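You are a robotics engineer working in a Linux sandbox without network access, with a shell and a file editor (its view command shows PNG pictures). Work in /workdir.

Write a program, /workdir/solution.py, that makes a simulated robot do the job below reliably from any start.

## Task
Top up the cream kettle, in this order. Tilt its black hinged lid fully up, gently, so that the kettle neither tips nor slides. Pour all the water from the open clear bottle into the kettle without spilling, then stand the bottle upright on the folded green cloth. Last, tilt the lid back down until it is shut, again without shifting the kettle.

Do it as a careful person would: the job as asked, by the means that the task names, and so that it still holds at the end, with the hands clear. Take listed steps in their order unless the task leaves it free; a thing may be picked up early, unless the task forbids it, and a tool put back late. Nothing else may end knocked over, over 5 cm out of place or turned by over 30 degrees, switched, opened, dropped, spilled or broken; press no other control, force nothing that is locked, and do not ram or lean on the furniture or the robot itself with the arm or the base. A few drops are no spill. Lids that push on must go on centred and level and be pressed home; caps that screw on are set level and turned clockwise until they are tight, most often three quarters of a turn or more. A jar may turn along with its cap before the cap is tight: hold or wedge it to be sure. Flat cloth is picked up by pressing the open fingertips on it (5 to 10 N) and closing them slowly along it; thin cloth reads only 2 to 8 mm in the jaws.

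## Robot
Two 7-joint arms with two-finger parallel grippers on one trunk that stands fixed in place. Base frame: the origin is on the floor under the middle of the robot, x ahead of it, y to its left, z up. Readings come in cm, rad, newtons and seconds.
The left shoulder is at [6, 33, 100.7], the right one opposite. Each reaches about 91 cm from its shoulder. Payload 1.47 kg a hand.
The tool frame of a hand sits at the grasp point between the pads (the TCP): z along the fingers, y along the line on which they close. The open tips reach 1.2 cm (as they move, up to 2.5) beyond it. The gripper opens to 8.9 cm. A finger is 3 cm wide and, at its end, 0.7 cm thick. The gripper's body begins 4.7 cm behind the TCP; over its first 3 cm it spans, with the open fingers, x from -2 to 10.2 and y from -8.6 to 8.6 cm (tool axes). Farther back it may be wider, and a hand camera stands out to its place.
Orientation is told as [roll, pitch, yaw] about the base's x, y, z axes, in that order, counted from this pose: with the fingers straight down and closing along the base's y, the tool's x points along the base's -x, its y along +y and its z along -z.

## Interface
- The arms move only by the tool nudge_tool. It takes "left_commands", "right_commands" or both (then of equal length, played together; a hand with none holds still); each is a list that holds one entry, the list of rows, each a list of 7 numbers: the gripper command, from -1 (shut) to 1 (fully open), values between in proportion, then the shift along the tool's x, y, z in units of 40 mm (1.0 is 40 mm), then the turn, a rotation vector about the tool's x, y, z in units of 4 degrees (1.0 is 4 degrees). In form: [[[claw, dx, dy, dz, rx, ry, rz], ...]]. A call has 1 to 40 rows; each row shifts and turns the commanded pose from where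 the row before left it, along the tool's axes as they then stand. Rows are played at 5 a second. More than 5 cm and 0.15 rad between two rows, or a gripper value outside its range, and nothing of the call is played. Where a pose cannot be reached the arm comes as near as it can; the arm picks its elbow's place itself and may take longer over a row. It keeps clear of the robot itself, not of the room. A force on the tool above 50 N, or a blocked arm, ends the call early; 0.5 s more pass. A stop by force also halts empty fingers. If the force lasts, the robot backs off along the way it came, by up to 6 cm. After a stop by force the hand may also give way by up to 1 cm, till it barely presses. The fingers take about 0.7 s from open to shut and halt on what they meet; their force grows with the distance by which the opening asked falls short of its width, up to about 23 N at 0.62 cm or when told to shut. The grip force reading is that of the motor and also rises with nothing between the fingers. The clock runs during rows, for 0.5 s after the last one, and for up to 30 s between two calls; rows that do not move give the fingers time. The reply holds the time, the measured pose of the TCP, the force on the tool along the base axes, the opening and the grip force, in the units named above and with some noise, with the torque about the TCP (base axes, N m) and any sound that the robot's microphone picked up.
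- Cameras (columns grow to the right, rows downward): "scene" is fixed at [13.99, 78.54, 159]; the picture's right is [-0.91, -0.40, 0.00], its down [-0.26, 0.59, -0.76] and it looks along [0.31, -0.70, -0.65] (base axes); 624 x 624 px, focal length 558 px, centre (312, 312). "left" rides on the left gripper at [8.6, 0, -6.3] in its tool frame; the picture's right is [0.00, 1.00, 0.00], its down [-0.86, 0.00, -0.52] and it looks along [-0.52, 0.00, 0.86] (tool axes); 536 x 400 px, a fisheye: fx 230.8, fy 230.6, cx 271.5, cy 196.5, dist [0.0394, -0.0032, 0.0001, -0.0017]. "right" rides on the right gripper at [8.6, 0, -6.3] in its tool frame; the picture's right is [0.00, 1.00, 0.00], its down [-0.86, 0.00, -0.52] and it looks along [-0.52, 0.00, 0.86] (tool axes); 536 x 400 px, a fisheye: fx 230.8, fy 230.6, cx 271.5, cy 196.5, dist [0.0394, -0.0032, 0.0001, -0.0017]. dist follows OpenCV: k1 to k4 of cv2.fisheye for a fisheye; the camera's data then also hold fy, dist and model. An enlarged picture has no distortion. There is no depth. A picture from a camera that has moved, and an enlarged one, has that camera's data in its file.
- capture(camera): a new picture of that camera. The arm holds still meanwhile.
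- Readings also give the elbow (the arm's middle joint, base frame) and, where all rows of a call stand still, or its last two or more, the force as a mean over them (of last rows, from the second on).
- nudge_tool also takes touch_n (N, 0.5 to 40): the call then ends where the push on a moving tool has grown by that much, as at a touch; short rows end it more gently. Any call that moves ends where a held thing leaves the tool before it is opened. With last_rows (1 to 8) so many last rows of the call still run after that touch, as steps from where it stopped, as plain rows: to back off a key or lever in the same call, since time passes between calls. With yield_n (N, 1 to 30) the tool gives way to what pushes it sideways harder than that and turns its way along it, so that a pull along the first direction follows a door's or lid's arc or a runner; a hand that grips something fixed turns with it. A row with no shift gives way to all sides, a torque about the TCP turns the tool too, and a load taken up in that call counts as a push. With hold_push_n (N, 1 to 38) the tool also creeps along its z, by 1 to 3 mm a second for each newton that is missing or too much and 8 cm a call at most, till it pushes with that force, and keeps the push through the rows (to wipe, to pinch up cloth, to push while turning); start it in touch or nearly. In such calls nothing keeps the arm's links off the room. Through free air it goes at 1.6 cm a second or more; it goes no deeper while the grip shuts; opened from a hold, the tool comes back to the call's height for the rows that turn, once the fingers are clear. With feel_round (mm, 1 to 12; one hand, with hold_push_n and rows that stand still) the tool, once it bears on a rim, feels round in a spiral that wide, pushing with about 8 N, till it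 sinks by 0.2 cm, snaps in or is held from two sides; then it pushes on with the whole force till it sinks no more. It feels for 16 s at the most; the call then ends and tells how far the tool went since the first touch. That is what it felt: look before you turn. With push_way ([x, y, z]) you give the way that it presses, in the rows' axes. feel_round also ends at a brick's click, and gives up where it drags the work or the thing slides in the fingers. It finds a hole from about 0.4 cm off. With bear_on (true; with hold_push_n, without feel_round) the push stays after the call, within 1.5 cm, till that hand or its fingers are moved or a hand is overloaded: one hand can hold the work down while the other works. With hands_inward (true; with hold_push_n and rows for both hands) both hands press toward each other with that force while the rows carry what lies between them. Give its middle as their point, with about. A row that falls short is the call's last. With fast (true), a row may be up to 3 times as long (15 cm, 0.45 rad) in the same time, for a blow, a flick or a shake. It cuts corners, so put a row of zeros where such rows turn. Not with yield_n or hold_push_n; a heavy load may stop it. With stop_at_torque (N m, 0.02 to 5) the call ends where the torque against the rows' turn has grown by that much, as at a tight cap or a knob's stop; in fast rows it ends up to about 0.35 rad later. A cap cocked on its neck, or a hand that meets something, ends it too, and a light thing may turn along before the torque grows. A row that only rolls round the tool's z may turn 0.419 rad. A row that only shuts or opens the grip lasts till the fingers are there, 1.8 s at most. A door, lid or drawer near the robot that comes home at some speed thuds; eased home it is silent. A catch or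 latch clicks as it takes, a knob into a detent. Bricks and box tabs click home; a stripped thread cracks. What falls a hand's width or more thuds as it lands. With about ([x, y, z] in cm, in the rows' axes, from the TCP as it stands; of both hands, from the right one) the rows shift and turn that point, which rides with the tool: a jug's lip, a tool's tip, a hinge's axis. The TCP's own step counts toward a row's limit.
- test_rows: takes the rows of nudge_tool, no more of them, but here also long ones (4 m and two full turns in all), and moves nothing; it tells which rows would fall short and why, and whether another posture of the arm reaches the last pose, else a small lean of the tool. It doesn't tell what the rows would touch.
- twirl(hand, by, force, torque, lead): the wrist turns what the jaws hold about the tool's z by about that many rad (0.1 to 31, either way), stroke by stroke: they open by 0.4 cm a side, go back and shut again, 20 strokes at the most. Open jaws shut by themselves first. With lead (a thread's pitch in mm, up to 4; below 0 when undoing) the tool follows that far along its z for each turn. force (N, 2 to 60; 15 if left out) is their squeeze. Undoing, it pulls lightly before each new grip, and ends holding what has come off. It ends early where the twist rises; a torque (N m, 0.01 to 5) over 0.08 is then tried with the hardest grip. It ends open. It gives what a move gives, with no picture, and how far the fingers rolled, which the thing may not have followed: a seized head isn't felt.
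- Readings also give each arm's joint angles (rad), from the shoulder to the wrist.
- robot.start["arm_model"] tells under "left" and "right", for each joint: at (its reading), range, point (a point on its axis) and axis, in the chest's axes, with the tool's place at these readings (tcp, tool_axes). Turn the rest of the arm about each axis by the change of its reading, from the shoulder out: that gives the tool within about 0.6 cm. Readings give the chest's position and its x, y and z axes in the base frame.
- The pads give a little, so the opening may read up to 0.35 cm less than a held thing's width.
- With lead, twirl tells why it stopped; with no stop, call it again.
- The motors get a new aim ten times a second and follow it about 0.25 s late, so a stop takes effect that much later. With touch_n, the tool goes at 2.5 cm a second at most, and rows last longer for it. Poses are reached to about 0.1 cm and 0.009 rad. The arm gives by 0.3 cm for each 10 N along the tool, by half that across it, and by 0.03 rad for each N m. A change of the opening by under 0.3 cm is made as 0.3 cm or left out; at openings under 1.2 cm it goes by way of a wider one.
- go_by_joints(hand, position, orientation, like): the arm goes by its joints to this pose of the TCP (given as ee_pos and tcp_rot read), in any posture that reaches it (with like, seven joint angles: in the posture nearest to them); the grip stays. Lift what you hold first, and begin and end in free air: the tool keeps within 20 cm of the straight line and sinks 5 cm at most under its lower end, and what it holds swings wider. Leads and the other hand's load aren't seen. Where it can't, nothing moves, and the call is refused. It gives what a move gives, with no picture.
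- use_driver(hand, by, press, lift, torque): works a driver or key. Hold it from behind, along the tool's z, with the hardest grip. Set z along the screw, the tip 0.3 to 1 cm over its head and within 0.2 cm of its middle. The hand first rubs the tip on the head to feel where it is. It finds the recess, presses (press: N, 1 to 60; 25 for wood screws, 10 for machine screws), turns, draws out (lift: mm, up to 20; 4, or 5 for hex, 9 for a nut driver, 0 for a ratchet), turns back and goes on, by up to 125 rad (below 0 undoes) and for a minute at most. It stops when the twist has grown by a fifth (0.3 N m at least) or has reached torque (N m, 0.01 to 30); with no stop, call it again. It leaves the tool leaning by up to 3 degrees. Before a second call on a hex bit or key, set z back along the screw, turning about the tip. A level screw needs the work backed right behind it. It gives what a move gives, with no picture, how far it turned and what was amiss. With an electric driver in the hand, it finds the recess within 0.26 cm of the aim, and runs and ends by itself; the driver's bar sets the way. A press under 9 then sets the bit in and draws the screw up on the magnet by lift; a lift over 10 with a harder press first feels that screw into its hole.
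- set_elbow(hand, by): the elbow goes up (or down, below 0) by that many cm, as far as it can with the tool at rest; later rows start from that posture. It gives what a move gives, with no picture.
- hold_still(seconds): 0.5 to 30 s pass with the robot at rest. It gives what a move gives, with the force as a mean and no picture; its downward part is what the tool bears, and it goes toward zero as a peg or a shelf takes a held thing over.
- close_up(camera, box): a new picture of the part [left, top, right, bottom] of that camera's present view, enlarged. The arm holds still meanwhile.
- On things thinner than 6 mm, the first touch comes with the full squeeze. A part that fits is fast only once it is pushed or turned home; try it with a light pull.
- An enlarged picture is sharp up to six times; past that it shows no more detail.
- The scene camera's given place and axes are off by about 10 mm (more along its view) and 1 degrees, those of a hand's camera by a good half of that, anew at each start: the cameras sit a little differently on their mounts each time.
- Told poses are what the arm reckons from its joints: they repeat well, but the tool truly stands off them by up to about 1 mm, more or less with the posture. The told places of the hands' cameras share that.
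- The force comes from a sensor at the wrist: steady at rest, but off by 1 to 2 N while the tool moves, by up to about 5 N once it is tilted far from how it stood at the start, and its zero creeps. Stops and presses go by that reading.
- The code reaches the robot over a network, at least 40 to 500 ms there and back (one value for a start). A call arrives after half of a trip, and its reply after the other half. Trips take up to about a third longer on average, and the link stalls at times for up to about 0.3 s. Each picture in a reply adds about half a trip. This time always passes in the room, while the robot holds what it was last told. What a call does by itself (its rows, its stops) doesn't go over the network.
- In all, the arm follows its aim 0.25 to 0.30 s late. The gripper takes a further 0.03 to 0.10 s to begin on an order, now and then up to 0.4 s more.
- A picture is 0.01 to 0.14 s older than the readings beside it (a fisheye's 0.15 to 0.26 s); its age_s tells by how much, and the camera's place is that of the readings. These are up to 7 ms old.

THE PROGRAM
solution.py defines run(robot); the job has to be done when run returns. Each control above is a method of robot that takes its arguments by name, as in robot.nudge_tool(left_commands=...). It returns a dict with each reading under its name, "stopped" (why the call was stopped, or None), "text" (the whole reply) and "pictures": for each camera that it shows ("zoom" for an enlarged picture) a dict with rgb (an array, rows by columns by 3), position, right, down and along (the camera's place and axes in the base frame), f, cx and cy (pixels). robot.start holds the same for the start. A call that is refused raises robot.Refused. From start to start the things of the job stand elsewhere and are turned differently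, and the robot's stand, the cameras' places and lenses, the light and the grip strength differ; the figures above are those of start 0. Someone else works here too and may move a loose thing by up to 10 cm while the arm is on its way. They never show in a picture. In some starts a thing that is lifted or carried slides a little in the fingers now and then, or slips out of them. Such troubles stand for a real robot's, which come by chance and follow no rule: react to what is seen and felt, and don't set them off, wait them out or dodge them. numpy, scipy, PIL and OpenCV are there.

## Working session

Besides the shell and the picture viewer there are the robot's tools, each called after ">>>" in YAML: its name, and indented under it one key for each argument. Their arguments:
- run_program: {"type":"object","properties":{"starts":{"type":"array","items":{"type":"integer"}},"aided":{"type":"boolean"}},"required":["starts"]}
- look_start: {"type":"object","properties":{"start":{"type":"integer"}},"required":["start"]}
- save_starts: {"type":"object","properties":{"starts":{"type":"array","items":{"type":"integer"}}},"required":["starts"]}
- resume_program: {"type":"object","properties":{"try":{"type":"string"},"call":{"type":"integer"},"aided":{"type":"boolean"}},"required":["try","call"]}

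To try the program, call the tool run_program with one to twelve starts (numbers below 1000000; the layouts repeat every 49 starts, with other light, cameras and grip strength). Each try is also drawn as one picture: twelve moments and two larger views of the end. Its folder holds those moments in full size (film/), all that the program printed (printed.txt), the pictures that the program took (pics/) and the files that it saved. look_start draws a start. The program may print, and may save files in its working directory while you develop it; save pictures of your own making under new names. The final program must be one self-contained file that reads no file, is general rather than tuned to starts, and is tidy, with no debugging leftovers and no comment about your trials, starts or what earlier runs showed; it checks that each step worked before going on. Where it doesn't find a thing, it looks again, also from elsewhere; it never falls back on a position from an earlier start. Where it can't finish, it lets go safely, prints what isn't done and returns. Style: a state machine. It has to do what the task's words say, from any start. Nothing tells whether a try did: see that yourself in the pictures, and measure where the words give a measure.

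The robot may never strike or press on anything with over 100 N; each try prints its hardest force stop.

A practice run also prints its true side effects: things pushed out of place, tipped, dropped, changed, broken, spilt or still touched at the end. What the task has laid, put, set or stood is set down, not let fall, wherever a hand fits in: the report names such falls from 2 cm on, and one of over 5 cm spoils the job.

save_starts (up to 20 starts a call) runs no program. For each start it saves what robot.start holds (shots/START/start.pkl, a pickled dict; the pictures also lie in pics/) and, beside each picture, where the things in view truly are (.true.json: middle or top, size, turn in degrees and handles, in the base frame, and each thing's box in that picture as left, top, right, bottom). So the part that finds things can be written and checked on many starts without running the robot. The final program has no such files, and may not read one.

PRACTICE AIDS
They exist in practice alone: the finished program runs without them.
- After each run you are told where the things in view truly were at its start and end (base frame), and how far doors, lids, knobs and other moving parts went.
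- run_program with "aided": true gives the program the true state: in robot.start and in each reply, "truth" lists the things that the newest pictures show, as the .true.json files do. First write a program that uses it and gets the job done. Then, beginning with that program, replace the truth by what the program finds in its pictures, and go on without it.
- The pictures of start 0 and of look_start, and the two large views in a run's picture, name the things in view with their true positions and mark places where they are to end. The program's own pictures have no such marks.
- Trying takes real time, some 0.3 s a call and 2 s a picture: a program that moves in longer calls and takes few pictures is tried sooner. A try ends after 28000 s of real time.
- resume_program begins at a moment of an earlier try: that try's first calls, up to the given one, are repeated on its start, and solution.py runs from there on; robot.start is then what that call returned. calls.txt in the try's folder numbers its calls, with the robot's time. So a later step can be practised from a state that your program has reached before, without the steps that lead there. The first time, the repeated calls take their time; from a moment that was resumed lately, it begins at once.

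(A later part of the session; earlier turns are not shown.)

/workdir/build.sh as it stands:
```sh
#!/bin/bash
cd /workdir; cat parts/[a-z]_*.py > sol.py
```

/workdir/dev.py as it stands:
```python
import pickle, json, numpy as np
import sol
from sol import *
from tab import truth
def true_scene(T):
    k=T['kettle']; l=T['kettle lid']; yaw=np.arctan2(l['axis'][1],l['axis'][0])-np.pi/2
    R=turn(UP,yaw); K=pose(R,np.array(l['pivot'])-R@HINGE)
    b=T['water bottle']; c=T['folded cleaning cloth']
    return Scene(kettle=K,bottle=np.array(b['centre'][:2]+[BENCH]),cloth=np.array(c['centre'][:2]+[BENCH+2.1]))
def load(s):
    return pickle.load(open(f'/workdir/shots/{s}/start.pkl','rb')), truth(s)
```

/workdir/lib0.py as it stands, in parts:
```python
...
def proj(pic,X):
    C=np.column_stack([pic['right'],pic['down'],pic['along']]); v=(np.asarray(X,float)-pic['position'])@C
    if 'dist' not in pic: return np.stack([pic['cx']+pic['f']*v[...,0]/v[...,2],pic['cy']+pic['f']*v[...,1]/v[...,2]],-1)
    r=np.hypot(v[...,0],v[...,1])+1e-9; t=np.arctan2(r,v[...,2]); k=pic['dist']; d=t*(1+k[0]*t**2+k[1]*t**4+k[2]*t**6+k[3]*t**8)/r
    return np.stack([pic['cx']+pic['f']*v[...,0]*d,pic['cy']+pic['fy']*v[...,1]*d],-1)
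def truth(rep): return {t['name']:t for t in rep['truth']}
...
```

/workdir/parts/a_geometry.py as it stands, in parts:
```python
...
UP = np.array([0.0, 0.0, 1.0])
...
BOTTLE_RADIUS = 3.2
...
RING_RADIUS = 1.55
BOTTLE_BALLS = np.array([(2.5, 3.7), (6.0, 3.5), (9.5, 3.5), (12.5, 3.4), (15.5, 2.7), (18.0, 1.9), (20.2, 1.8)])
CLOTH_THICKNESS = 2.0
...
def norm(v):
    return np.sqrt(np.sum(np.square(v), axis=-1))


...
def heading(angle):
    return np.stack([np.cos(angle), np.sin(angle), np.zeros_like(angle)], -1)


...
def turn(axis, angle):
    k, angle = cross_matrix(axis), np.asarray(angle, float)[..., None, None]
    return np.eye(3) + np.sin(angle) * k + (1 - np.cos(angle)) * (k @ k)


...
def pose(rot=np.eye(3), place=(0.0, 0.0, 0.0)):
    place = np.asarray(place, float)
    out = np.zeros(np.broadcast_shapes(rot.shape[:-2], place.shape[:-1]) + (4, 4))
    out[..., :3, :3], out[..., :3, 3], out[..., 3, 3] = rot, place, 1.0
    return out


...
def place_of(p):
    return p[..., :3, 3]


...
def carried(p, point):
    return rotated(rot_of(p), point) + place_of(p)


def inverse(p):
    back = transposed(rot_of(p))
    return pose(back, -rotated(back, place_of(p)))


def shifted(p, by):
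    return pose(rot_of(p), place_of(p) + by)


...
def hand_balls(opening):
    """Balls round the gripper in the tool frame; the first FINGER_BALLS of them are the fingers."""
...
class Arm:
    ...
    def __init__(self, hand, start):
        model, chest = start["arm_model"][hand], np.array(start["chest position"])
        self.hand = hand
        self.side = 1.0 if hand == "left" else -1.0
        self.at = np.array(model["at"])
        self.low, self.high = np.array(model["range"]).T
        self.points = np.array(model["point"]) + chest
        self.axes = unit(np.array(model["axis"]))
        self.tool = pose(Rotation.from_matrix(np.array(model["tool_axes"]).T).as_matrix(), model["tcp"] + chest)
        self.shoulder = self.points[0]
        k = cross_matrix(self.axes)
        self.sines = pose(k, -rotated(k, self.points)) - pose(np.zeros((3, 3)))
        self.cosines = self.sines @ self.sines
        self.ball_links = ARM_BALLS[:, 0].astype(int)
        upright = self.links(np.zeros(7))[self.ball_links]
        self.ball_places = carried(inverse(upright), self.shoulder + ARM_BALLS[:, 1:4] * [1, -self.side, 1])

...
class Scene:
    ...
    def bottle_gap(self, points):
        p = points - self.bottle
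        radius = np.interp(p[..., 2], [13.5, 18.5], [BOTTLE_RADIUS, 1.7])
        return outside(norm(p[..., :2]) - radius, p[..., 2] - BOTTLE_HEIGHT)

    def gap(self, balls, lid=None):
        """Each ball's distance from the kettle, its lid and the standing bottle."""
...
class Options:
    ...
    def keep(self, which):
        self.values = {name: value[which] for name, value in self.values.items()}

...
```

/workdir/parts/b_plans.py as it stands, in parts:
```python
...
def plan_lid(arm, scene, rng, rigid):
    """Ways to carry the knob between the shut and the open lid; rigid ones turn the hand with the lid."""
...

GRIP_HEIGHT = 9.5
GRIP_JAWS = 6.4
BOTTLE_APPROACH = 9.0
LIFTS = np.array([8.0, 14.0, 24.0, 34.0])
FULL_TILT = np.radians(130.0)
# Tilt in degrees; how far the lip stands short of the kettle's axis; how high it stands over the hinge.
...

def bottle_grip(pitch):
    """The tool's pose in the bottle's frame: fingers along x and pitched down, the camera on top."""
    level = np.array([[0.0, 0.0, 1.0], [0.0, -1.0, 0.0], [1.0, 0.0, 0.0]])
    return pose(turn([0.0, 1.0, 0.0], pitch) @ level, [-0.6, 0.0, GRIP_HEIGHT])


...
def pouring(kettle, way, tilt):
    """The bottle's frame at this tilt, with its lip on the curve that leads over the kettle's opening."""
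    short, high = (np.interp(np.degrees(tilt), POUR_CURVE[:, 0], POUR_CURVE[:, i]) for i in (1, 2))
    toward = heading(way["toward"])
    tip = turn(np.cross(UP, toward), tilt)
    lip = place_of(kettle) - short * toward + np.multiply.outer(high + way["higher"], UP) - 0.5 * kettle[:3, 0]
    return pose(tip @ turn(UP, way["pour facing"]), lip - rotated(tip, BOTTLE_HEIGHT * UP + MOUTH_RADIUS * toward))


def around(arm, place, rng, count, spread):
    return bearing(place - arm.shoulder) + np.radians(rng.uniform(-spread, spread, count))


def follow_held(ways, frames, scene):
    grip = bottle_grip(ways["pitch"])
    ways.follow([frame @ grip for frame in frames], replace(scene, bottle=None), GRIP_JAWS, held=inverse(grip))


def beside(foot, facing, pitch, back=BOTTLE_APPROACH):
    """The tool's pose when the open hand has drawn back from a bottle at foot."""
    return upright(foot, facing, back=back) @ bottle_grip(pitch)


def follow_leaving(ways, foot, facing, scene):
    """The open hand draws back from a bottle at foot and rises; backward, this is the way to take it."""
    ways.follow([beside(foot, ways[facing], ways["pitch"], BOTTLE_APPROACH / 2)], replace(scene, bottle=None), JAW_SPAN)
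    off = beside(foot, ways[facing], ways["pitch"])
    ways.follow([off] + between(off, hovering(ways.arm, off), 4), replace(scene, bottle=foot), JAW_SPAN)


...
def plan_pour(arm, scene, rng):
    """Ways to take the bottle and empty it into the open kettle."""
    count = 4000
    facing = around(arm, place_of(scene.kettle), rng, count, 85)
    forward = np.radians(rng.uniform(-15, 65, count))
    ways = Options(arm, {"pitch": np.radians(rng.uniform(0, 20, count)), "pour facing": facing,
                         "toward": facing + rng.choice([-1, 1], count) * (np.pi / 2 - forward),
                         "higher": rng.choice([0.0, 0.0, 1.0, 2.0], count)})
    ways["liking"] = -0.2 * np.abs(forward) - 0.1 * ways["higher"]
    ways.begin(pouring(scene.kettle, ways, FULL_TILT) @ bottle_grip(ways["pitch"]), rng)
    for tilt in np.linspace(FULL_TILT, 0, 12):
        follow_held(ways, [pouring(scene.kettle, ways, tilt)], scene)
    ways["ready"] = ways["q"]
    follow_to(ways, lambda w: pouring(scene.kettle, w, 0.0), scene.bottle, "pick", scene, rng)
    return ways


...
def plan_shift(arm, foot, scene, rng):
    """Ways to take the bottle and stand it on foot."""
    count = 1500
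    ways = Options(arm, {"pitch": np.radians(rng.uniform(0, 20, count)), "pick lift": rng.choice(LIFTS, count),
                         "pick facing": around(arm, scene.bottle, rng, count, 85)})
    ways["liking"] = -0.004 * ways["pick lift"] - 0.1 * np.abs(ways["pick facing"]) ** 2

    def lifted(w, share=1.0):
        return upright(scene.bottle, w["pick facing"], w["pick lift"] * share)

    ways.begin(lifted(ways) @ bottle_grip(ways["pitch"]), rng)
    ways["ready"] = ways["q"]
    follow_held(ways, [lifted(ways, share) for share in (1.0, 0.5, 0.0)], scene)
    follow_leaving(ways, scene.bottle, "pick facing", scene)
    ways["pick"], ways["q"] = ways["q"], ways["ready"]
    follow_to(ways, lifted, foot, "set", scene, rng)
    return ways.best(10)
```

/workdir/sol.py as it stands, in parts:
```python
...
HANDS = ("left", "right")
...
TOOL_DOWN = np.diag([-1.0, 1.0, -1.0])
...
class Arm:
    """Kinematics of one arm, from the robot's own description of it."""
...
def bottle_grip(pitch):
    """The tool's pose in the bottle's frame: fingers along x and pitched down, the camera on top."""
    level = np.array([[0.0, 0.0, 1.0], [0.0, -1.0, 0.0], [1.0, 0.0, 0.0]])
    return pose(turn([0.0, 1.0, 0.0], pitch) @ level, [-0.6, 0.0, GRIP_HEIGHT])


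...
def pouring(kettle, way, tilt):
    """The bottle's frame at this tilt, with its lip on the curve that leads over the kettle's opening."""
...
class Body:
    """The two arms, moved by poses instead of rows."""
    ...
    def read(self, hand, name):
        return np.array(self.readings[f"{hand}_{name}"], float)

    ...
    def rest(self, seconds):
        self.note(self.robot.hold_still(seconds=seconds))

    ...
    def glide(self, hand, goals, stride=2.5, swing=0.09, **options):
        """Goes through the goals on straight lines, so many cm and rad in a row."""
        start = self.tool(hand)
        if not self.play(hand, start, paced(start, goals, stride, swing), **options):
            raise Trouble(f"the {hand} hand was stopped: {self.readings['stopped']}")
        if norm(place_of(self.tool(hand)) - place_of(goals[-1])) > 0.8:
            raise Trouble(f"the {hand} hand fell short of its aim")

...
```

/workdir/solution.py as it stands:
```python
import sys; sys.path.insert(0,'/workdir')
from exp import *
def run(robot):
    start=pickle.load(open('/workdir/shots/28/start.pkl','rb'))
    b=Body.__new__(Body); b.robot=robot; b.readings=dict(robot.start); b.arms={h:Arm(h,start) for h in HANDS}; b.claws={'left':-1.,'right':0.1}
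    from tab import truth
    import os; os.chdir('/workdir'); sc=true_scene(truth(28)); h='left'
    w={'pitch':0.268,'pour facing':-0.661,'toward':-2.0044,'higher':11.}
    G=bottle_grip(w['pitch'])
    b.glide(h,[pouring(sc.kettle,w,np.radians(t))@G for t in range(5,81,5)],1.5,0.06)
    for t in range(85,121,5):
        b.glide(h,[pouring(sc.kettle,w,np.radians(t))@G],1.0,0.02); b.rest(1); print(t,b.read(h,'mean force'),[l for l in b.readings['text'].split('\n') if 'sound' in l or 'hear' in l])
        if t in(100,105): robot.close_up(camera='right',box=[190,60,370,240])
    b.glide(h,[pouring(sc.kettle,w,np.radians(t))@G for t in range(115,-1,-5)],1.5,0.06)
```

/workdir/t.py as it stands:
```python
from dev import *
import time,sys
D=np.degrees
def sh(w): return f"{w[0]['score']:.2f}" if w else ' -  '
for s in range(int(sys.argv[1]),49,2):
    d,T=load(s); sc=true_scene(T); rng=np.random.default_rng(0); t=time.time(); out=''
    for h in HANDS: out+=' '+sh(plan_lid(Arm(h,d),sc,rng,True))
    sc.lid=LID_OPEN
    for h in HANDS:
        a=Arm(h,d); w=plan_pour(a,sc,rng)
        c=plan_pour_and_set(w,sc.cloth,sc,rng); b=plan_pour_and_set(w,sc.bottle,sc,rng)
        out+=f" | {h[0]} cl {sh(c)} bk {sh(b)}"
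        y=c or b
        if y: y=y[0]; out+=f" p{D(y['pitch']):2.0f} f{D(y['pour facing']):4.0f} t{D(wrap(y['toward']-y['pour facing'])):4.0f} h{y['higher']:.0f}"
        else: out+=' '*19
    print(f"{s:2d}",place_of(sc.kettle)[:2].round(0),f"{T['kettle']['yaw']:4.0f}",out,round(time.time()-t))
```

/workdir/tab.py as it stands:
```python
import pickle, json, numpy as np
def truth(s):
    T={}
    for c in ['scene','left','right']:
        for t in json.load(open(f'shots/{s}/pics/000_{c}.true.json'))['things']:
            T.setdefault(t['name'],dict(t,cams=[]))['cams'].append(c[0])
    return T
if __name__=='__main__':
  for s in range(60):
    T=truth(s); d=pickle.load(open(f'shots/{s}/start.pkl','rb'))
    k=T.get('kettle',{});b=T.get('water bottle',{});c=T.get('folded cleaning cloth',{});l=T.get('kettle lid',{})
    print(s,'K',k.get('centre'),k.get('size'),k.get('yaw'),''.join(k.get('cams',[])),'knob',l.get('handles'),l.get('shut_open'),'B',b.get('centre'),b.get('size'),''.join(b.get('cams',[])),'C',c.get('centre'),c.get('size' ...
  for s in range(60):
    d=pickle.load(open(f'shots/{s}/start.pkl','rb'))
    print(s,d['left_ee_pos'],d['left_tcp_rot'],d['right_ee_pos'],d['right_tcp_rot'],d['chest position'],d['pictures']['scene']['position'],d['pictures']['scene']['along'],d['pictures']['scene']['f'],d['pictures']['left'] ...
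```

>>> resume_program:
  try: "011_start28"
  call: 86
  aided: true

```text
start 28: the program crashed; ended at 153 s after 0 calls; force stops 0; side effects: water bottle tipped; water bottle is still touched; picture: runs/012_start28/film.png
truly, at the start (base frame, cm): kettle lid middle [55.1, -25.3, 95.9], turned to -0.0 degrees (shut 0.0, open 82.0); water bottle middle [63.9, 8.7, 86.6], turned -27.0 degrees; kettle middle [56.7, -27.7, 85.8], turned -54.0 degrees; folded cleaning cloth middle [60.9, 35.3, 77.0], turned -162.0 degrees
truly, at the end (base frame, cm): kettle lid middle [58.1, -29.5, 101.6], turned to 82.0 degrees (shut 0.0, open 82.0); water bottle middle [59.4, -13.9, 101.8], turned -74.0 degrees; kettle middle [56.8, -27.7, 85.8], turned -55.0 degrees; folded cleaning cloth middle [60.9, 35.3, 77.0], turned -162.0 degrees; lid middle [53.0, 5.0, 76.6], turned -90.0 degrees; kettle switch middle [50.3, -35.3, 78.2], turned to 0.0 degrees (shut 0.0, open 14.0)
truly, parts that move: kettle lid turns from 0 (shut) to 82 (open) degrees: -0 at the start, -0 to 82 on the way, 82 at the end; kettle switch turns from 0 (shut) to 14 (open) degrees: -0 at the start, -0 to -0 on the way, 0 at the end
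Traceback (most recent call last):
  File "solution.py", line 10, in run
    b.glide(h,[pouring(sc.kettle,w,np.radians(t))@G for t in range(5,81,5)],1.5,0.06)
    ~~~~~~~^^^^^^^^^^^^^^^^^^^^^^^^^^^^^^^^^^^^^^^^^^^^^^^^^^^^^^^^^^^^^^^^^^^^^^^^^^
  File "/workdir/sol.py", line 612, in glide
    if not self.play(hand, start, paced(start, goals, stride, swing), **options):
           ~~~~~~~~~^^^^^^^^^^^^^^^^^^^^^^^^^^^^^^^^^^^^^^^^^^^^^^^^^^^^^^^^^^^^
  File "/workdir/sol.py", line 606, in play
    return all(self.note(self.robot.nudge_tool(**{f"{hand}_commands": [rows[i:i + 40]]}, **options))
  File "/workdir/sol.py", line 606, in <genexpr>
    return all(self.note(self.robot.nudge_tool(**{f"{hand}_commands": [rows[i:i + 40]]}, **options))
                         ~~~~~~~~~~~~~~~~~~~~~^^^^^^^^^^^^^^^^^^^^^^^^^^^^^^^^^^^^^^^^^^^^^^^^^^^^^
FileNotFoundError: [Errno 2] No such file or directory: '.link/new'
```

```bash
cd /workdir; grep -n "117.4" runs/011_start28/calls.txt; sed -i "s#f'shots/#f'/workdir/shots/#g" tab.py; sed -i "s#import os; os.chdir('/workdir'); ##" solution.py
```

```text
68:68 117.4 s hold_still
```

>>> resume_program:
  try: "011_start28"
  call: 68
  aided: true

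```text
start 28: the program ran to its end; ended at 165 s after 20 calls; force stops 0; side effects: spilled 5 ml or g; water bottle is still touched; something was spilt; picture: runs/013_start28/film.png
truly, at the start (base frame, cm): kettle lid middle [55.1, -25.3, 95.9], turned to -0.0 degrees (shut 0.0, open 82.0); water bottle middle [63.9, 8.7, 86.6], turned -27.0 degrees; kettle middle [56.7, -27.7, 85.8], turned -54.0 degrees; folded cleaning cloth middle [60.9, 35.3, 77.0], turned -162.0 degrees
truly, at the end (base frame, cm): kettle lid middle [58.1, -29.5, 101.6], turned to 81.8 degrees (shut 0.0, open 82.0); water bottle middle [59.5, -13.5, 123.9], turned -83.0 degrees; kettle middle [56.8, -27.7, 85.8], turned -55.0 degrees; folded cleaning cloth middle [60.9, 35.3, 77.0], turned -162.0 degrees
truly, parts that move: kettle lid turns from 0 (shut) to 82 (open) degrees: -0 at the start, -0 to 82 on the way, 81.8 at the end; kettle switch turns from 0 (shut) to 14 (open) degrees: -0 at the start, -0 to -0 on the way, 0 at the end
85 [-0.02 -0.69 -1.42] []
90 [ 0.17 -0.52 -1.41] []
95 [ 0.16 -0.64 -1.73] []
100 [ 0.09 -0.43 -1.14] []
105 [ 0.2  -0.49 -0.84] []
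110 [ 0.25 -0.59 -0.91] []
115 [ 0.12 -0.66 -0.51] []
120 [ 0.28 -0.4  -0.43] []
```

```bash
cd /workdir; cat > solution.py <<'EOF'
import sys; sys.path.insert(0,'/workdir')
from exp import *
def run(robot):
    Q=open('/workdir/queue.txt').read().split('\n'); open('/workdir/queue.txt','w').write('\n'.join(Q[1:])); hi,short,side,rate,end=map(float,Q[0].split()); print('higher,short,side,rate,end',Q[0])
    start=pickle.load(open('/workdir/shots/28/start.pkl','rb'))
    b=Body.__new__(Body); b.robot=robot; b.readings=dict(robot.start); b.arms={h:Arm(h,start) for h in HANDS}; b.claws={'left':-1.,'right':0.1}
    from tab import truth
    sc=true_scene(truth(28)); h='left'
    w={'pitch':0.268,'pour facing':-0.661,'toward':-2.0044,'higher':hi}
    K=shifted(sc.kettle,-short*heading(w['toward'])-side*sc.kettle[:3,0])
    G=bottle_grip(w['pitch'])
    b.glide(h,[pouring(K,w,np.radians(t))@G for t in range(5,81,5)],1.5,0.06)
    b.glide(h,[pouring(K,w,np.radians(t))@G for t in range(85,int(end)+1,5)],1.0,np.radians(rate)/5); b.rest(3); print(b.read(h,'mean force'))
    b.glide(h,[pouring(K,w,np.radians(t))@G for t in range(int(end)-5,-1,-5)],1.5,0.06)
EOF
printf '6 0 0 3 120\n3 0 0 3 120\n0 2 0 3 120\n0 0 2.5 3 120\n' > queue.txt
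```

```text
(no output)
```

>>> resume_program:
  try: "011_start28"
  call: 68

```text
start 28: the program ran to its end; ended at 151 s after 5 calls; force stops 0; side effects: water bottle is still touched; picture: runs/014_start28/film.png
truly, at the start (base frame, cm): kettle lid middle [55.1, -25.3, 95.9], turned to -0.0 degrees (shut 0.0, open 82.0); water bottle middle [63.9, 8.7, 86.6], turned -27.0 degrees; kettle middle [56.7, -27.7, 85.8], turned -54.0 degrees; folded cleaning cloth middle [60.9, 35.3, 77.0], turned -162.0 degrees
truly, at the end (base frame, cm): kettle lid middle [58.1, -29.5, 101.6], turned to 81.9 degrees (shut 0.0, open 82.0); water bottle middle [59.6, -13.6, 119.1], turned -90.0 degrees; kettle middle [56.8, -27.7, 85.8], turned -55.0 degrees; folded cleaning cloth middle [60.9, 35.3, 77.0], turned -162.0 degrees
truly, parts that move: kettle lid turns from 0 (shut) to 82 (open) degrees: -0 at the start, -0 to 82 on the way, 81.9 at the end; kettle switch turns from 0 (shut) to 14 (open) degrees: 0 at the start, 0 to 0 on the way, 0 at the end
higher,short,side,rate,end 6 0 0 3 120
[-0.03 -0.74 -0.45]
```

>>> resume_program:
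  try: "011_start28"
  call: 68

```text
start 28: the program ran to its end; ended at 151 s after 5 calls; force stops 0; side effects: water bottle is still touched; picture: runs/015_start28/film.png
truly, at the start (base frame, cm): kettle lid middle [55.1, -25.3, 95.9], turned to -0.0 degrees (shut 0.0, open 82.0); water bottle middle [63.9, 8.7, 86.6], turned -27.0 degrees; kettle middle [56.7, -27.7, 85.8], turned -54.0 degrees; folded cleaning cloth middle [60.9, 35.3, 77.0], turned -162.0 degrees
truly, at the end (base frame, cm): kettle lid middle [58.1, -29.5, 101.6], turned to 81.9 degrees (shut 0.0, open 82.0); water bottle middle [59.5, -13.5, 116.1], turned -86.0 degrees; kettle middle [56.8, -27.7, 85.8], turned -55.0 degrees; folded cleaning cloth middle [60.9, 35.3, 77.0], turned -162.0 degrees; lid middle [53.0, 5.0, 76.6], turned -90.0 degrees; kettle switch middle [50.3, -35.3, 78.2], turned to 0.0 degrees (shut 0.0, open 14.0)
truly, parts that move: kettle lid turns from 0 (shut) to 82 (open) degrees: -0 at the start, -0 to 82 on the way, 81.9 at the end; kettle switch turns from 0 (shut) to 14 (open) degrees: 0 at the start, 0 to 0 on the way, 0 at the end
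higher,short,side,rate,end 3 0 0 3 120
[ 0.18 -0.79 -0.42]
```

>>> resume_program:
  try: "011_start28"
  call: 68

```text
start 28: the program ran to its end; ended at 151 s after 5 calls; force stops 0; side effects: water bottle is still touched; picture: runs/016_start28/film.png
truly, at the start (base frame, cm): kettle lid middle [55.1, -25.3, 95.9], turned to -0.0 degrees (shut 0.0, open 82.0); water bottle middle [63.9, 8.7, 86.6], turned -27.0 degrees; kettle middle [56.7, -27.7, 85.8], turned -54.0 degrees; folded cleaning cloth middle [60.9, 35.3, 77.0], turned -162.0 degrees
truly, at the end (base frame, cm): kettle lid middle [58.1, -29.5, 101.6], turned to 81.9 degrees (shut 0.0, open 82.0); water bottle middle [60.2, -11.6, 112.5], turned -83.0 degrees; kettle middle [56.8, -27.7, 85.8], turned -55.0 degrees; folded cleaning cloth middle [60.9, 35.3, 77.0], turned -162.0 degrees; lid middle [53.0, 5.0, 76.6], turned -90.0 degrees; kettle switch middle [50.3, -35.3, 78.2], turned to 0.0 degrees (shut 0.0, open 14.0)
truly, parts that move: kettle lid turns from 0 (shut) to 82 (open) degrees: -0 at the start, -0 to 82 on the way, 81.9 at the end; kettle switch turns from 0 (shut) to 14 (open) degrees: 0 at the start, 0 to 0 on the way, 0 at the end
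higher,short,side,rate,end 0 2 0 3 120
[-0.04 -0.75 -0.44]
```

>>> resume_program:
  try: "011_start28"
  call: 68

```text
start 28: the program ran to its end; ended at 151 s after 5 calls; force stops 0; side effects: water bottle is still touched; picture: runs/017_start28/film.png
truly, at the start (base frame, cm): kettle lid middle [55.1, -25.3, 95.9], turned to -0.0 degrees (shut 0.0, open 82.0); water bottle middle [63.9, 8.7, 86.6], turned -27.0 degrees; kettle middle [56.7, -27.7, 85.8], turned -54.0 degrees; folded cleaning cloth middle [60.9, 35.3, 77.0], turned -162.0 degrees
truly, at the end (base frame, cm): kettle lid middle [58.1, -29.5, 101.6], turned to 81.9 degrees (shut 0.0, open 82.0); water bottle middle [58.1, -11.5, 113.1], turned -89.0 degrees; kettle middle [56.8, -27.7, 85.8], turned -55.0 degrees; folded cleaning cloth middle [60.9, 35.3, 77.0], turned -162.0 degrees; lid middle [53.0, 5.0, 76.6], turned -90.0 degrees; kettle switch middle [50.3, -35.3, 78.2], turned to 0.0 degrees (shut 0.0, open 14.0)
truly, parts that move: kettle lid turns from 0 (shut) to 82 (open) degrees: -0 at the start, -0 to 82 on the way, 81.9 at the end; kettle switch turns from 0 (shut) to 14 (open) degrees: 0 at the start, 0 to 0 on the way, 0 at the end
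higher,short,side,rate,end 0 0 2.5 3 120
[-0.11 -0.61 -0.62]
```

```bash
cd /workdir; printf '11 1.5 0 2 120\n8.5 0 0 3 120\n0 3.3 0 3 120\n0 0 0 25 120\n' > queue.txt
```

```text
(no output)
```

>>> resume_program:
  try: "011_start28"
  call: 68

```text
start 28: the program crashed; ended at 142 s after 3 calls; force stops 0; side effects: water bottle tipped; water bottle is still touched; picture: runs/018_start28/film.png
truly, at the start (base frame, cm): kettle lid middle [55.1, -25.3, 95.9], turned to -0.0 degrees (shut 0.0, open 82.0); water bottle middle [63.9, 8.7, 86.6], turned -27.0 degrees; kettle middle [56.7, -27.7, 85.8], turned -54.0 degrees; folded cleaning cloth middle [60.9, 35.3, 77.0], turned -162.0 degrees
truly, at the end (base frame, cm): kettle lid middle [58.1, -29.5, 101.6], turned to 81.8 degrees (shut 0.0, open 82.0); water bottle middle [59.8, -13.4, 115.4], turned 13.0 degrees; kettle middle [56.8, -27.7, 85.8], turned -55.0 degrees; folded cleaning cloth middle [60.9, 35.3, 77.0], turned -162.0 degrees; lid middle [53.0, 5.0, 76.6], turned -90.0 degrees
truly, parts that move: kettle lid turns from 0 (shut) to 82 (open) degrees: -0 at the start, -0 to 82 on the way, 81.8 at the end; kettle switch turns from 0 (shut) to 14 (open) degrees: 0 at the start, 0 to 0 on the way, 0 at the end
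higher,short,side,rate,end 11 1.5 0 2 120
Traceback (most recent call last):
  File "solution.py", line 13, in run
    b.glide(h,[pouring(K,w,np.radians(t))@G for t in range(85,int(end)+1,5)],1.0,np.radians(rate)/5); b.rest(3); print(b.read(h,'mean force'))
    ~~~~~~~^^^^^^^^^^^^^^^^^^^^^^^^^^^^^^^^^^^^^^^^^^^^^^^^^^^^^^^^^^^^^^^^^^^^^^^^^^^^^^^^^^^^^^^^^
  File "/workdir/sol.py", line 612, in glide
    if not self.play(hand, start, paced(start, goals, stride, swing), **options):
           ~~~~~~~~~^^^^^^^^^^^^^^^^^^^^^^^^^^^^^^^^^^^^^^^^^^^^^^^^^^^^^^^^^^^^
  File "/workdir/sol.py", line 606, in play
    return all(self.note(self.robot.nudge_tool(**{f"{hand}_commands": [rows[i:i + 40]]}, **options))
  File "/workdir/sol.py", line 606, in <genexpr>
    return all(self.note(self.robot.nudge_tool(**{f"{hand}_commands": [rows[i:i + 40]]}, **options))
                         ~~~~~~~~~~~~~~~~~~~~~^^^^^^^^^^^^^^^^^^^^^^^^^^^^^^^^^^^^^^^^^^^^^^^^^^^^^
Refused: the controller broke the call off; the robot may have moved
```

>>> resume_program:
  try: "011_start28"
  call: 68

```text
start 28: the program ran to its end; ended at 152 s after 5 calls; force stops 0; side effects: water bottle is still touched; picture: runs/019_start28/film.png
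truly, at the start (base frame, cm): kettle lid middle [55.1, -25.3, 95.9], turned to -0.0 degrees (shut 0.0, open 82.0); water bottle middle [63.9, 8.7, 86.6], turned -27.0 degrees; kettle middle [56.7, -27.7, 85.8], turned -54.0 degrees; folded cleaning cloth middle [60.9, 35.3, 77.0], turned -162.0 degrees
truly, at the end (base frame, cm): kettle lid middle [58.1, -29.5, 101.6], turned to 81.9 degrees (shut 0.0, open 82.0); water bottle middle [59.6, -13.6, 121.6], turned -91.0 degrees; kettle middle [56.8, -27.7, 85.8], turned -55.0 degrees; folded cleaning cloth middle [60.9, 35.3, 77.0], turned -162.0 degrees
truly, parts that move: kettle lid turns from 0 (shut) to 82 (open) degrees: -0 at the start, -0 to 82 on the way, 81.9 at the end; kettle switch turns from 0 (shut) to 14 (open) degrees: 0 at the start, 0 to 0 on the way, 0 at the end
higher,short,side,rate,end 8.5 0 0 3 120
[ 0.27 -0.87 -0.63]
```

>>> resume_program:
  try: "011_start28"
  call: 68

```text
start 28: the program ran to its end; ended at 151 s after 5 calls; force stops 0; side effects: water bottle is still touched; picture: runs/020_start28/film.png
truly, at the start (base frame, cm): kettle lid middle [55.1, -25.3, 95.9], turned to -0.0 degrees (shut 0.0, open 82.0); water bottle middle [63.9, 8.7, 86.6], turned -27.0 degrees; kettle middle [56.7, -27.7, 85.8], turned -54.0 degrees; folded cleaning cloth middle [60.9, 35.3, 77.0], turned -162.0 degrees
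truly, at the end (base frame, cm): kettle lid middle [58.1, -29.5, 101.6], turned to 81.9 degrees (shut 0.0, open 82.0); water bottle middle [61.0, -10.6, 113.1], turned -90.0 degrees; kettle middle [56.8, -27.7, 85.8], turned -55.0 degrees; folded cleaning cloth middle [60.9, 35.3, 77.0], turned -162.0 degrees; lid middle [53.0, 5.0, 76.6], turned -90.0 degrees; kettle switch middle [50.3, -35.3, 78.2], turned to 0.0 degrees (shut 0.0, open 14.0)
truly, parts that move: kettle lid turns from 0 (shut) to 82 (open) degrees: -0 at the start, -0 to 82 on the way, 81.9 at the end; kettle switch turns from 0 (shut) to 14 (open) degrees: 0 at the start, 0 to 0 on the way, 0 at the end
higher,short,side,rate,end 0 3.3 0 3 120
[ 0.05 -0.51 -0.7 ]
```

>>> resume_program:
  try: "011_start28"
  call: 68

```text
start 28: the program ran to its end; ended at 139 s after 4 calls; force stops 0; side effects: water bottle is still touched; picture: runs/021_start28/film.png
truly, at the start (base frame, cm): kettle lid middle [55.1, -25.3, 95.9], turned to -0.0 degrees (shut 0.0, open 82.0); water bottle middle [63.9, 8.7, 86.6], turned -27.0 degrees; kettle middle [56.7, -27.7, 85.8], turned -54.0 degrees; folded cleaning cloth middle [60.9, 35.3, 77.0], turned -162.0 degrees
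truly, at the end (base frame, cm): kettle lid middle [58.1, -29.5, 101.6], turned to 82.0 degrees (shut 0.0, open 82.0); water bottle middle [59.4, -13.3, 112.7], turned -83.0 degrees; kettle middle [56.8, -27.7, 85.8], turned -55.0 degrees; folded cleaning cloth middle [60.9, 35.3, 77.0], turned -162.0 degrees; lid middle [53.0, 5.0, 76.6], turned -90.0 degrees; kettle switch middle [50.3, -35.3, 78.2], turned to 0.0 degrees (shut 0.0, open 14.0)
truly, parts that move: kettle lid turns from 0 (shut) to 82 (open) degrees: -0 at the start, -0 to 82 on the way, 82 at the end; kettle switch turns from 0 (shut) to 14 (open) degrees: 0 at the start, 0 to 0 on the way, 0 at the end
higher,short,side,rate,end 0 0 0 25 120
[ 0.27 -0.47 -0.5 ]
```

```bash
cd /workdir; cat runs/011_start28/pics/073_zoom.json | head -c 900; cat > picio.py <<'EOF'
import json, cv2, numpy as np
def pic(path):
    j=json.load(open(path+'.json')); j['rgb']=cv2.imread(path+'.png')[...,::-1].copy(); return j
EOF
cat > t2.py <<'EOF'
from picio import *; from lib0 import proj
outs=[]
for name,foot in (('073_zoom',[63.9,8.7,76.0]),('175_left',[61,35.3,78.05]),('068_left',[63.9,8.7,76.0])):
    p=pic('runs/011_start28/pics/'+name); print(p.keys())
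    foot=np.array(foot); d=foot-np.array(p['position']); d[2]=0; d/=np.linalg.norm(d); s=np.array([d[1],-d[0],0])
    r=np.arange(-5,5,1/40); z=np.arange(23,-1,-1/40); X=foot+r[None,:,None]*s+z[:,None,None]*np.array([0,0,1.])
    u=proj(p,X).astype(np.float32); im=cv2.remap(p['rgb'][...,::-1],u[...,0],u[...,1],cv2.INTER_CUBIC).copy()
    for zz in range(0,23): cv2.line(im,(0,int((23-zz)*40)),(25,int((23-zz)*40)),(0,255,255)); cv2.putText(im,str(zz),(27,int((23-zz)*40)+4),0,0.4,(0,255,255))
    for rr in range(-4,5): 
        for zz in range(0,23): cv2.circle(im,(int((rr+5)*40),int((23-zz)*40)),1,(0,0,255),-1)
    outs.append(im)
cv2.imwrite('view/a.png',np.hstack(outs))
EOF
python t2.py
```

```text
{"position": [51.7, 3.15, 95.41], "right": [0.4245, -0.9055, -0.0003], "down": [-0.6572, -0.3079, -0.688], "along": [0.6228, 0.2922, -0.7257], "f": 291.3, "cx": 271.6, "cy": 307.0, "age_s": 0.178}dict_keys(['position', 'right', 'down', 'along', 'f', 'cx', 'cy', 'age_s', 'rgb'])
dict_keys(['position', 'right', 'down', 'along', 'f', 'cx', 'cy', 'fy', 'dist', 'model', 'age_s', 'rgb'])
dict_keys(['position', 'right', 'down', 'along', 'f', 'cx', 'cy', 'fy', 'dist', 'model', 'age_s', 'rgb'])
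```

View /workdir/view/a.png

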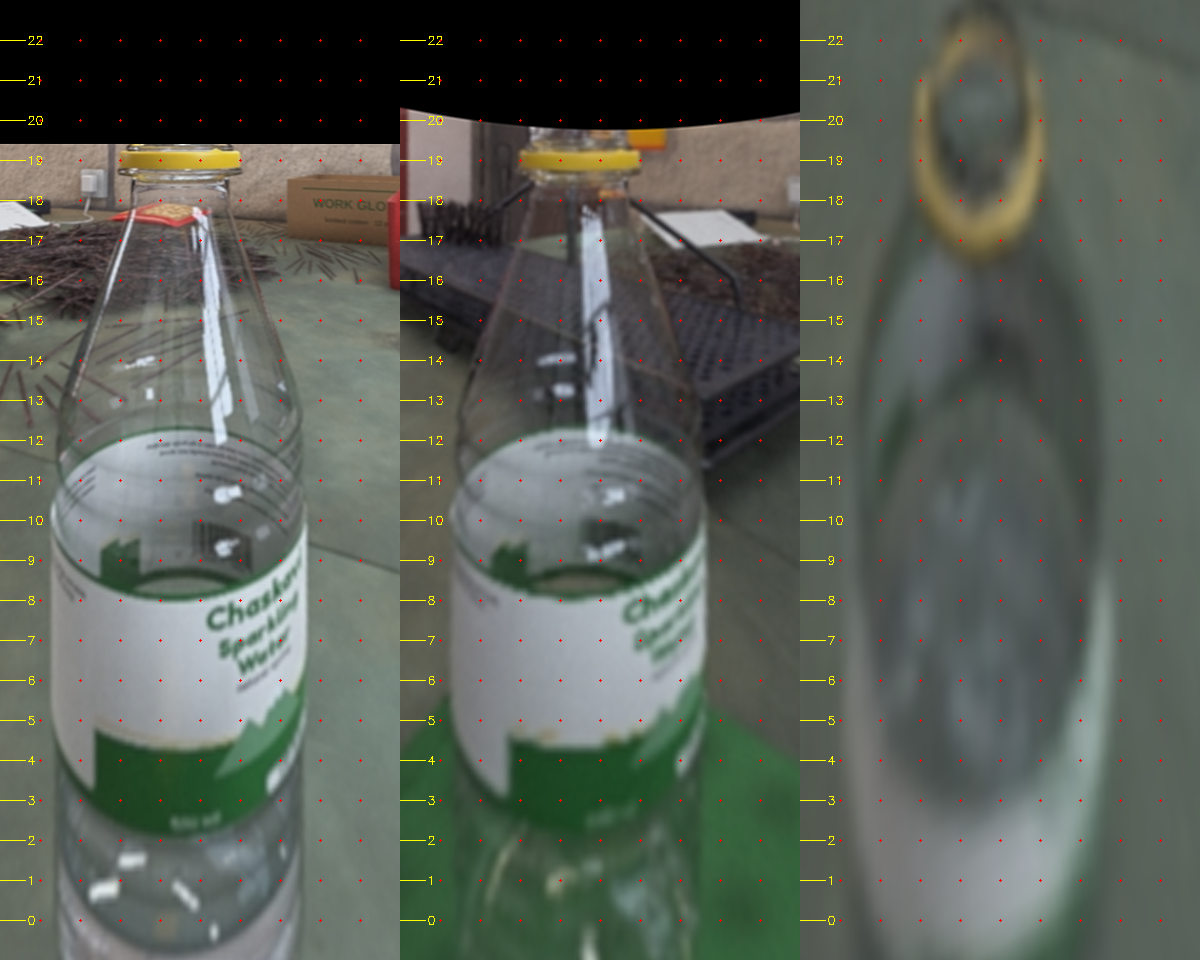

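```bash
cd /workdir; ls runs/011_start28; cat > t2.py <<'EOF'
from exp import *
import sys
L=pickle.load(open(sys.argv[1]+'/log.pkl','rb')); h=sys.argv[2]
for n,k,r in L:
    if h+'_ee_pos' not in r: continue
    if not 5<r[h+'_opening']<7: continue
    Tl=pose(Rotation.from_euler('xyz',r[h+'_tcp_rot']).as_matrix()@TOOL_DOWN,r[h+'_ee_pos'])
    t={x['name']:x for x in r['truth']}
    if 'water bottle' in t and n!='hold_still': print(r['time_s'],carried(inverse(Tl),t['water bottle']['centre']).round(2),t['water bottle']['tilt'],r[h+'_opening'],r[h+'_finger_force'])
print(set(k for n,_,r in L for k in r))
EOF
python t2.py runs/011_start28 left | awk 'NR%2==1'; python t2.py runs/011_start28 left | tail -1
```

```text
calls.txt
film
film.png
log.pkl
pics
printed.txt
solution.py
105.6 [ 1.26 -0.02  0.27] 0 6.27 21.8
111.7 [ 1.21 -0.01  0.25] 0 6.27 22.2
120.0 [ 1.22 -0.05  0.31] 10 6.27 22.0
128.5 [ 1.21 -0.09  0.26] 20 6.27 21.1
136.7 [ 1.11 -0.04  0.22] 30 6.2 19.7
145.0 [ 1.08 -0.02  0.26] 40 6.2 19.9
153.1 [ 1.11 -0.    0.25] 50 6.2 20.1
161.4 [ 0.85 -0.03  0.14] 60 6.17 18.5
169.8 [ 0.83 -0.08  0.13] 69 6.17 19.0
178.1 [ 0.84 -0.04  0.12] 79 6.17 18.7
186.8 [ 0.86 -0.03  0.18] 89 6.17 18.7
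195.3 [ 0.85 -0.01  0.19] 100 6.17 18.5
204.3 [ 0.8  -0.04  0.18] 110 6.17 22.9
212.8 [ 0.83 -0.    0.23] 119 6.17 22.6
221.5 [ 0.82 -0.05  0.22] 130 6.17 22.1
233.6 [ 0.88 -0.06  0.18] 2 6.17 22.0
243.6 [ 0.55 -0.    0.2 ] 2 6.17 22.5
{'1.26 times; it has an f, cx and cy of its own', 'taken', 'right_moment', 'left_moment', 'left_opening', 'right_joint angles', 'text', 'chest axes', 'left_mean force', 'left_elbow', 'right_elbow', 'left_tcp_rot', '2.37 times; it has an f, cx and cy of its own', 'left_ee_pos', 'right_ee_pos', 'left_contact_force', 'stopped in row 11 (left hand)', 'right_contact_force', 'right_mean force', 'truth', 'right_tcp_rot', 'time_s', 'right_finger_force', 'left_joint angles', "right joints allow a turn about the tool's z of", 'left_finger_force', 'stopped', "left joints allow a turn about the tool's z of", 'right_opening', 'chest position'}
{'right_ee_pos', 'taken', 'chest axes', "left joints allow a turn about the tool's z of", '1.26 times; it has an f, cx and cy of its own', 'time_s', 'left_contact_force', 'left_tcp_rot', 'stopped in row 11 (left hand)', 'chest position', 'right_contact_force', 'truth', 'left_elbow', 'right_tcp_rot', 'left_ee_pos', 'left_mean force', 'right_finger_force', 'stopped', 'right_mean force', 'text', 'right_elbow', 'left_moment', 'left_opening', 'right_moment', 'left_joint angles', 'right_joint angles', 'left_finger_force', "right joints allow a turn about the tool's z of", '2.37 times; it has an f, cx and cy of its own', 'right_opening'}
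```

```bash
cd /workdir; python - <<'EOF'
p='/workdir/parts/a_geometry.py'; s=open(p).read()
s=s.replace("BOTTLE_BALLS = np.array([(2.5, 3.7), (6.0, 3.5), (9.5, 3.5), (12.5, 3.4), (15.5, 2.7), (18.0, 1.9), (20.2, 1.8)])","BOTTLE_BALLS = np.array([(2.5, 3.7), (6.0, 3.5), (9.5, 3.5), (12.5, 3.3), (15.5, 2.3), (18.2, 1.7), (20.2, 1.7)])")
s=s.replace("np.interp(p[..., 2], [13.5, 18.5], [BOTTLE_RADIUS, 1.7])","np.interp(p[..., 2], [12.8, 17.0], [BOTTLE_RADIUS, 1.6])")
open(p,'w').write(s)
p='/workdir/parts/b_plans.py'; s=open(p).read()
s=s.replace("GRIP_HEIGHT = 9.5\n","")
s=s.replace("FULL_TILT = np.radians(130.0)","FULL_TILT = np.radians(120.0)")
s=s.replace('''def bottle_grip(pitch):''','''def bottle_grip(way):''').replace("pose(turn([0.0, 1.0, 0.0], pitch) @ level, [-0.6, 0.0, GRIP_HEIGHT])",'pose(turn([0.0, 1.0, 0.0], way["pitch"]) @ level, np.multiply.outer(way["height"], UP) - [0.6, 0.0, 0.0])')
s=s.replace('bottle_grip(ways["pitch"])','bottle_grip(ways)').replace("def beside(foot, facing, pitch,","def beside(foot, facing, way,").replace("bottle_grip(pitch)","bottle_grip(way)").replace('ways[facing], ways["pitch"]','ways[facing], ways')
s=s.replace('''    lip = place_of(kettle) - short * toward + np.multiply.outer(high + way["higher"], UP) - 0.5 * kettle[:3, 0]
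''','''    wary = np.asarray(way["wary"])[..., None]
    lip = place_of(kettle) - (short + 1.0 * wary) * toward + (high + 3.0 * wary) * UP - (0.5 + wary) * kettle[:3, 0]
''')
s=s.replace('''    count = 4000
    facing = around(arm, place_of(scene.kettle), rng, count, 85)
    forward = np.radians(rng.uniform(-15, 65, count))
''','''    count = 40000
    facing = around(arm, place_of(scene.kettle), rng, count, 100)
    forward = np.radians(rng.uniform(-25, 90, count))
''')
s=s.replace('''                         "higher": rng.choice([0.0, 0.0, 1.0, 2.0], count)})
    ways["liking"] = -0.2 * np.abs(forward) - 0.1 * ways["higher"]
''','''                         "wary": rng.uniform(0, 1, count), "height": rng.uniform(6.0, 9.5, count)})
    ways["liking"] = -0.2 * np.abs(forward) - 0.2 * ways["wary"] + 0.03 * ways["height"]
    hand = hand_balls(GRIP_JAWS)
    for tilt in np.radians([90, 60, 120, 75, 45, 105]):
        tool = pouring(scene.kettle, ways, tilt) @ bottle_grip(ways)
        ways.keep(replace(scene, bottle=None).gap((carried(tool[:, None], hand[:, :3]), hand[:, 3])).min(-1) > 1.2)
    ways.keep(slice(6000))
''')
s=s.replace('''"pick lift": rng.choice(LIFTS, count),
''','''"pick lift": rng.choice(LIFTS, count),
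                         "height": np.full(count, 9.0),
''')
open(p,'w').write(s)
p='/workdir/t.py'; s=open(p).read()
s=s.replace("h{y['higher']:.0f}","w{y['wary']:.1f} h{y['height']:.1f}").replace("' '*19","' '*26").replace("range(int(sys.argv[1]),49,2)","[0,2,3,7,9,12,14,15,16,21,22,24,29,30,31,34,36,47][int(sys.argv[1])::2]").replace("    for h in HANDS: out+=' '+sh(plan_lid(Arm(h,d),sc,rng,True))\n","")
open(p,'w').write(s)
EOF
./build.sh; export OMP_NUM_THREADS=1 OPENBLAS_NUM_THREADS=1; python t.py 0 > o0.txt & python t.py 1 > o1.txt; wait; sort -n o0.txt o1.txt
```

```text
 0 [ 69. -17.]  116  | l cl  -   bk  -                             | r cl 0.84 bk 0.83 p14 f  93 t -86 w0.9 h9.0 7
 2 [ 71. -33.]  163  | l cl  -   bk  -                             | r cl  -   bk 0.65 p17 f  11 t 111 w0.8 h7.5 6
 3 [ 58. -34.]   69  | l cl 0.42 bk 0.40 p18 f -94 t 109 w0.8 h8.8 | r cl 0.34 bk 0.46 p18 f  60 t -86 w0.0 h8.7 12
 7 [ 57. -26.] -172  | l cl 0.91 bk 0.89 p18 f -60 t -98 w0.3 h8.4 | r cl 1.00 bk 1.00 p14 f -69 t  -8 w0.4 h9.2 15
 9 [ 68. -26.]   89  | l cl 0.13 bk 0.13 p18 f -77 t 105 w0.9 h8.0 | r cl  -   bk  -                             9
12 [ 72. -33.]  150  | l cl  -   bk  -                             | r cl  -   bk  -                             6
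14 [ 80. -20.]  168  | l cl  -   bk  -                             | r cl 0.01 bk 0.28 p20 f  21 t  91 w0.9 h7.5 5
15 [68. -8.] -171  | l cl 0.98 bk 0.98 p15 f -50 t -88 w1.0 h8.5 | r cl 0.25 bk 0.64 p19 f  30 t 105 w0.5 h7.3 10
16 [ 65. -36.]  176  | l cl 0.04 bk 0.04 p20 f -30 t -93 w0.5 h6.1 | r cl 0.72 bk 0.91 p 7 f -80 t  -8 w0.0 h9.4 8
21 [ 75. -18.]  176  | l cl  -   bk  -                             | r cl  -   bk 0.43 p20 f  73 t  20 w0.9 h8.3 6
22 [77. -5.]  163  | l cl 0.09 bk 0.09 p 7 f -55 t -41 w0.9 h8.2 | r cl 0.05 bk  -   p18 f  39 t  92 w0.9 h8.0 6
24 [ 71. -22.]  177  | l cl 0.25 bk 0.08 p18 f -58 t -80 w0.2 h6.2 | r cl 0.42 bk 0.44 p12 f -56 t -20 w1.0 h7.9 6
29 [ 65. -29.]  131  | l cl  -   bk  -                             | r cl  -   bk  -                             6
30 [ 66. -20.]  173  | l cl 0.25 bk 0.27 p17 f -62 t -94 w0.0 h8.6 | r cl 0.37 bk 0.37 p 7 f -53 t -28 w0.9 h8.8 9
31 [ 64. -28.] -172  | l cl 0.83 bk 0.65 p19 f -40 t -90 w0.7 h7.2 | r cl 0.35 bk 0.98 p 5 f -72 t  -8 w0.1 h9.2 12
34 [ 66. -30.]  124  | l cl  -   bk  -                             | r cl  -   bk  -                             7
36 [ 73. -26.]  136  | l cl  -   bk  -                             | r cl 0.01 bk  -   p19 f  20 t 103 w0.8 h7.8 7
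47 [ 77. -25.]  163  | l cl  -   bk  -                             | r cl  -   bk  -                             6
```

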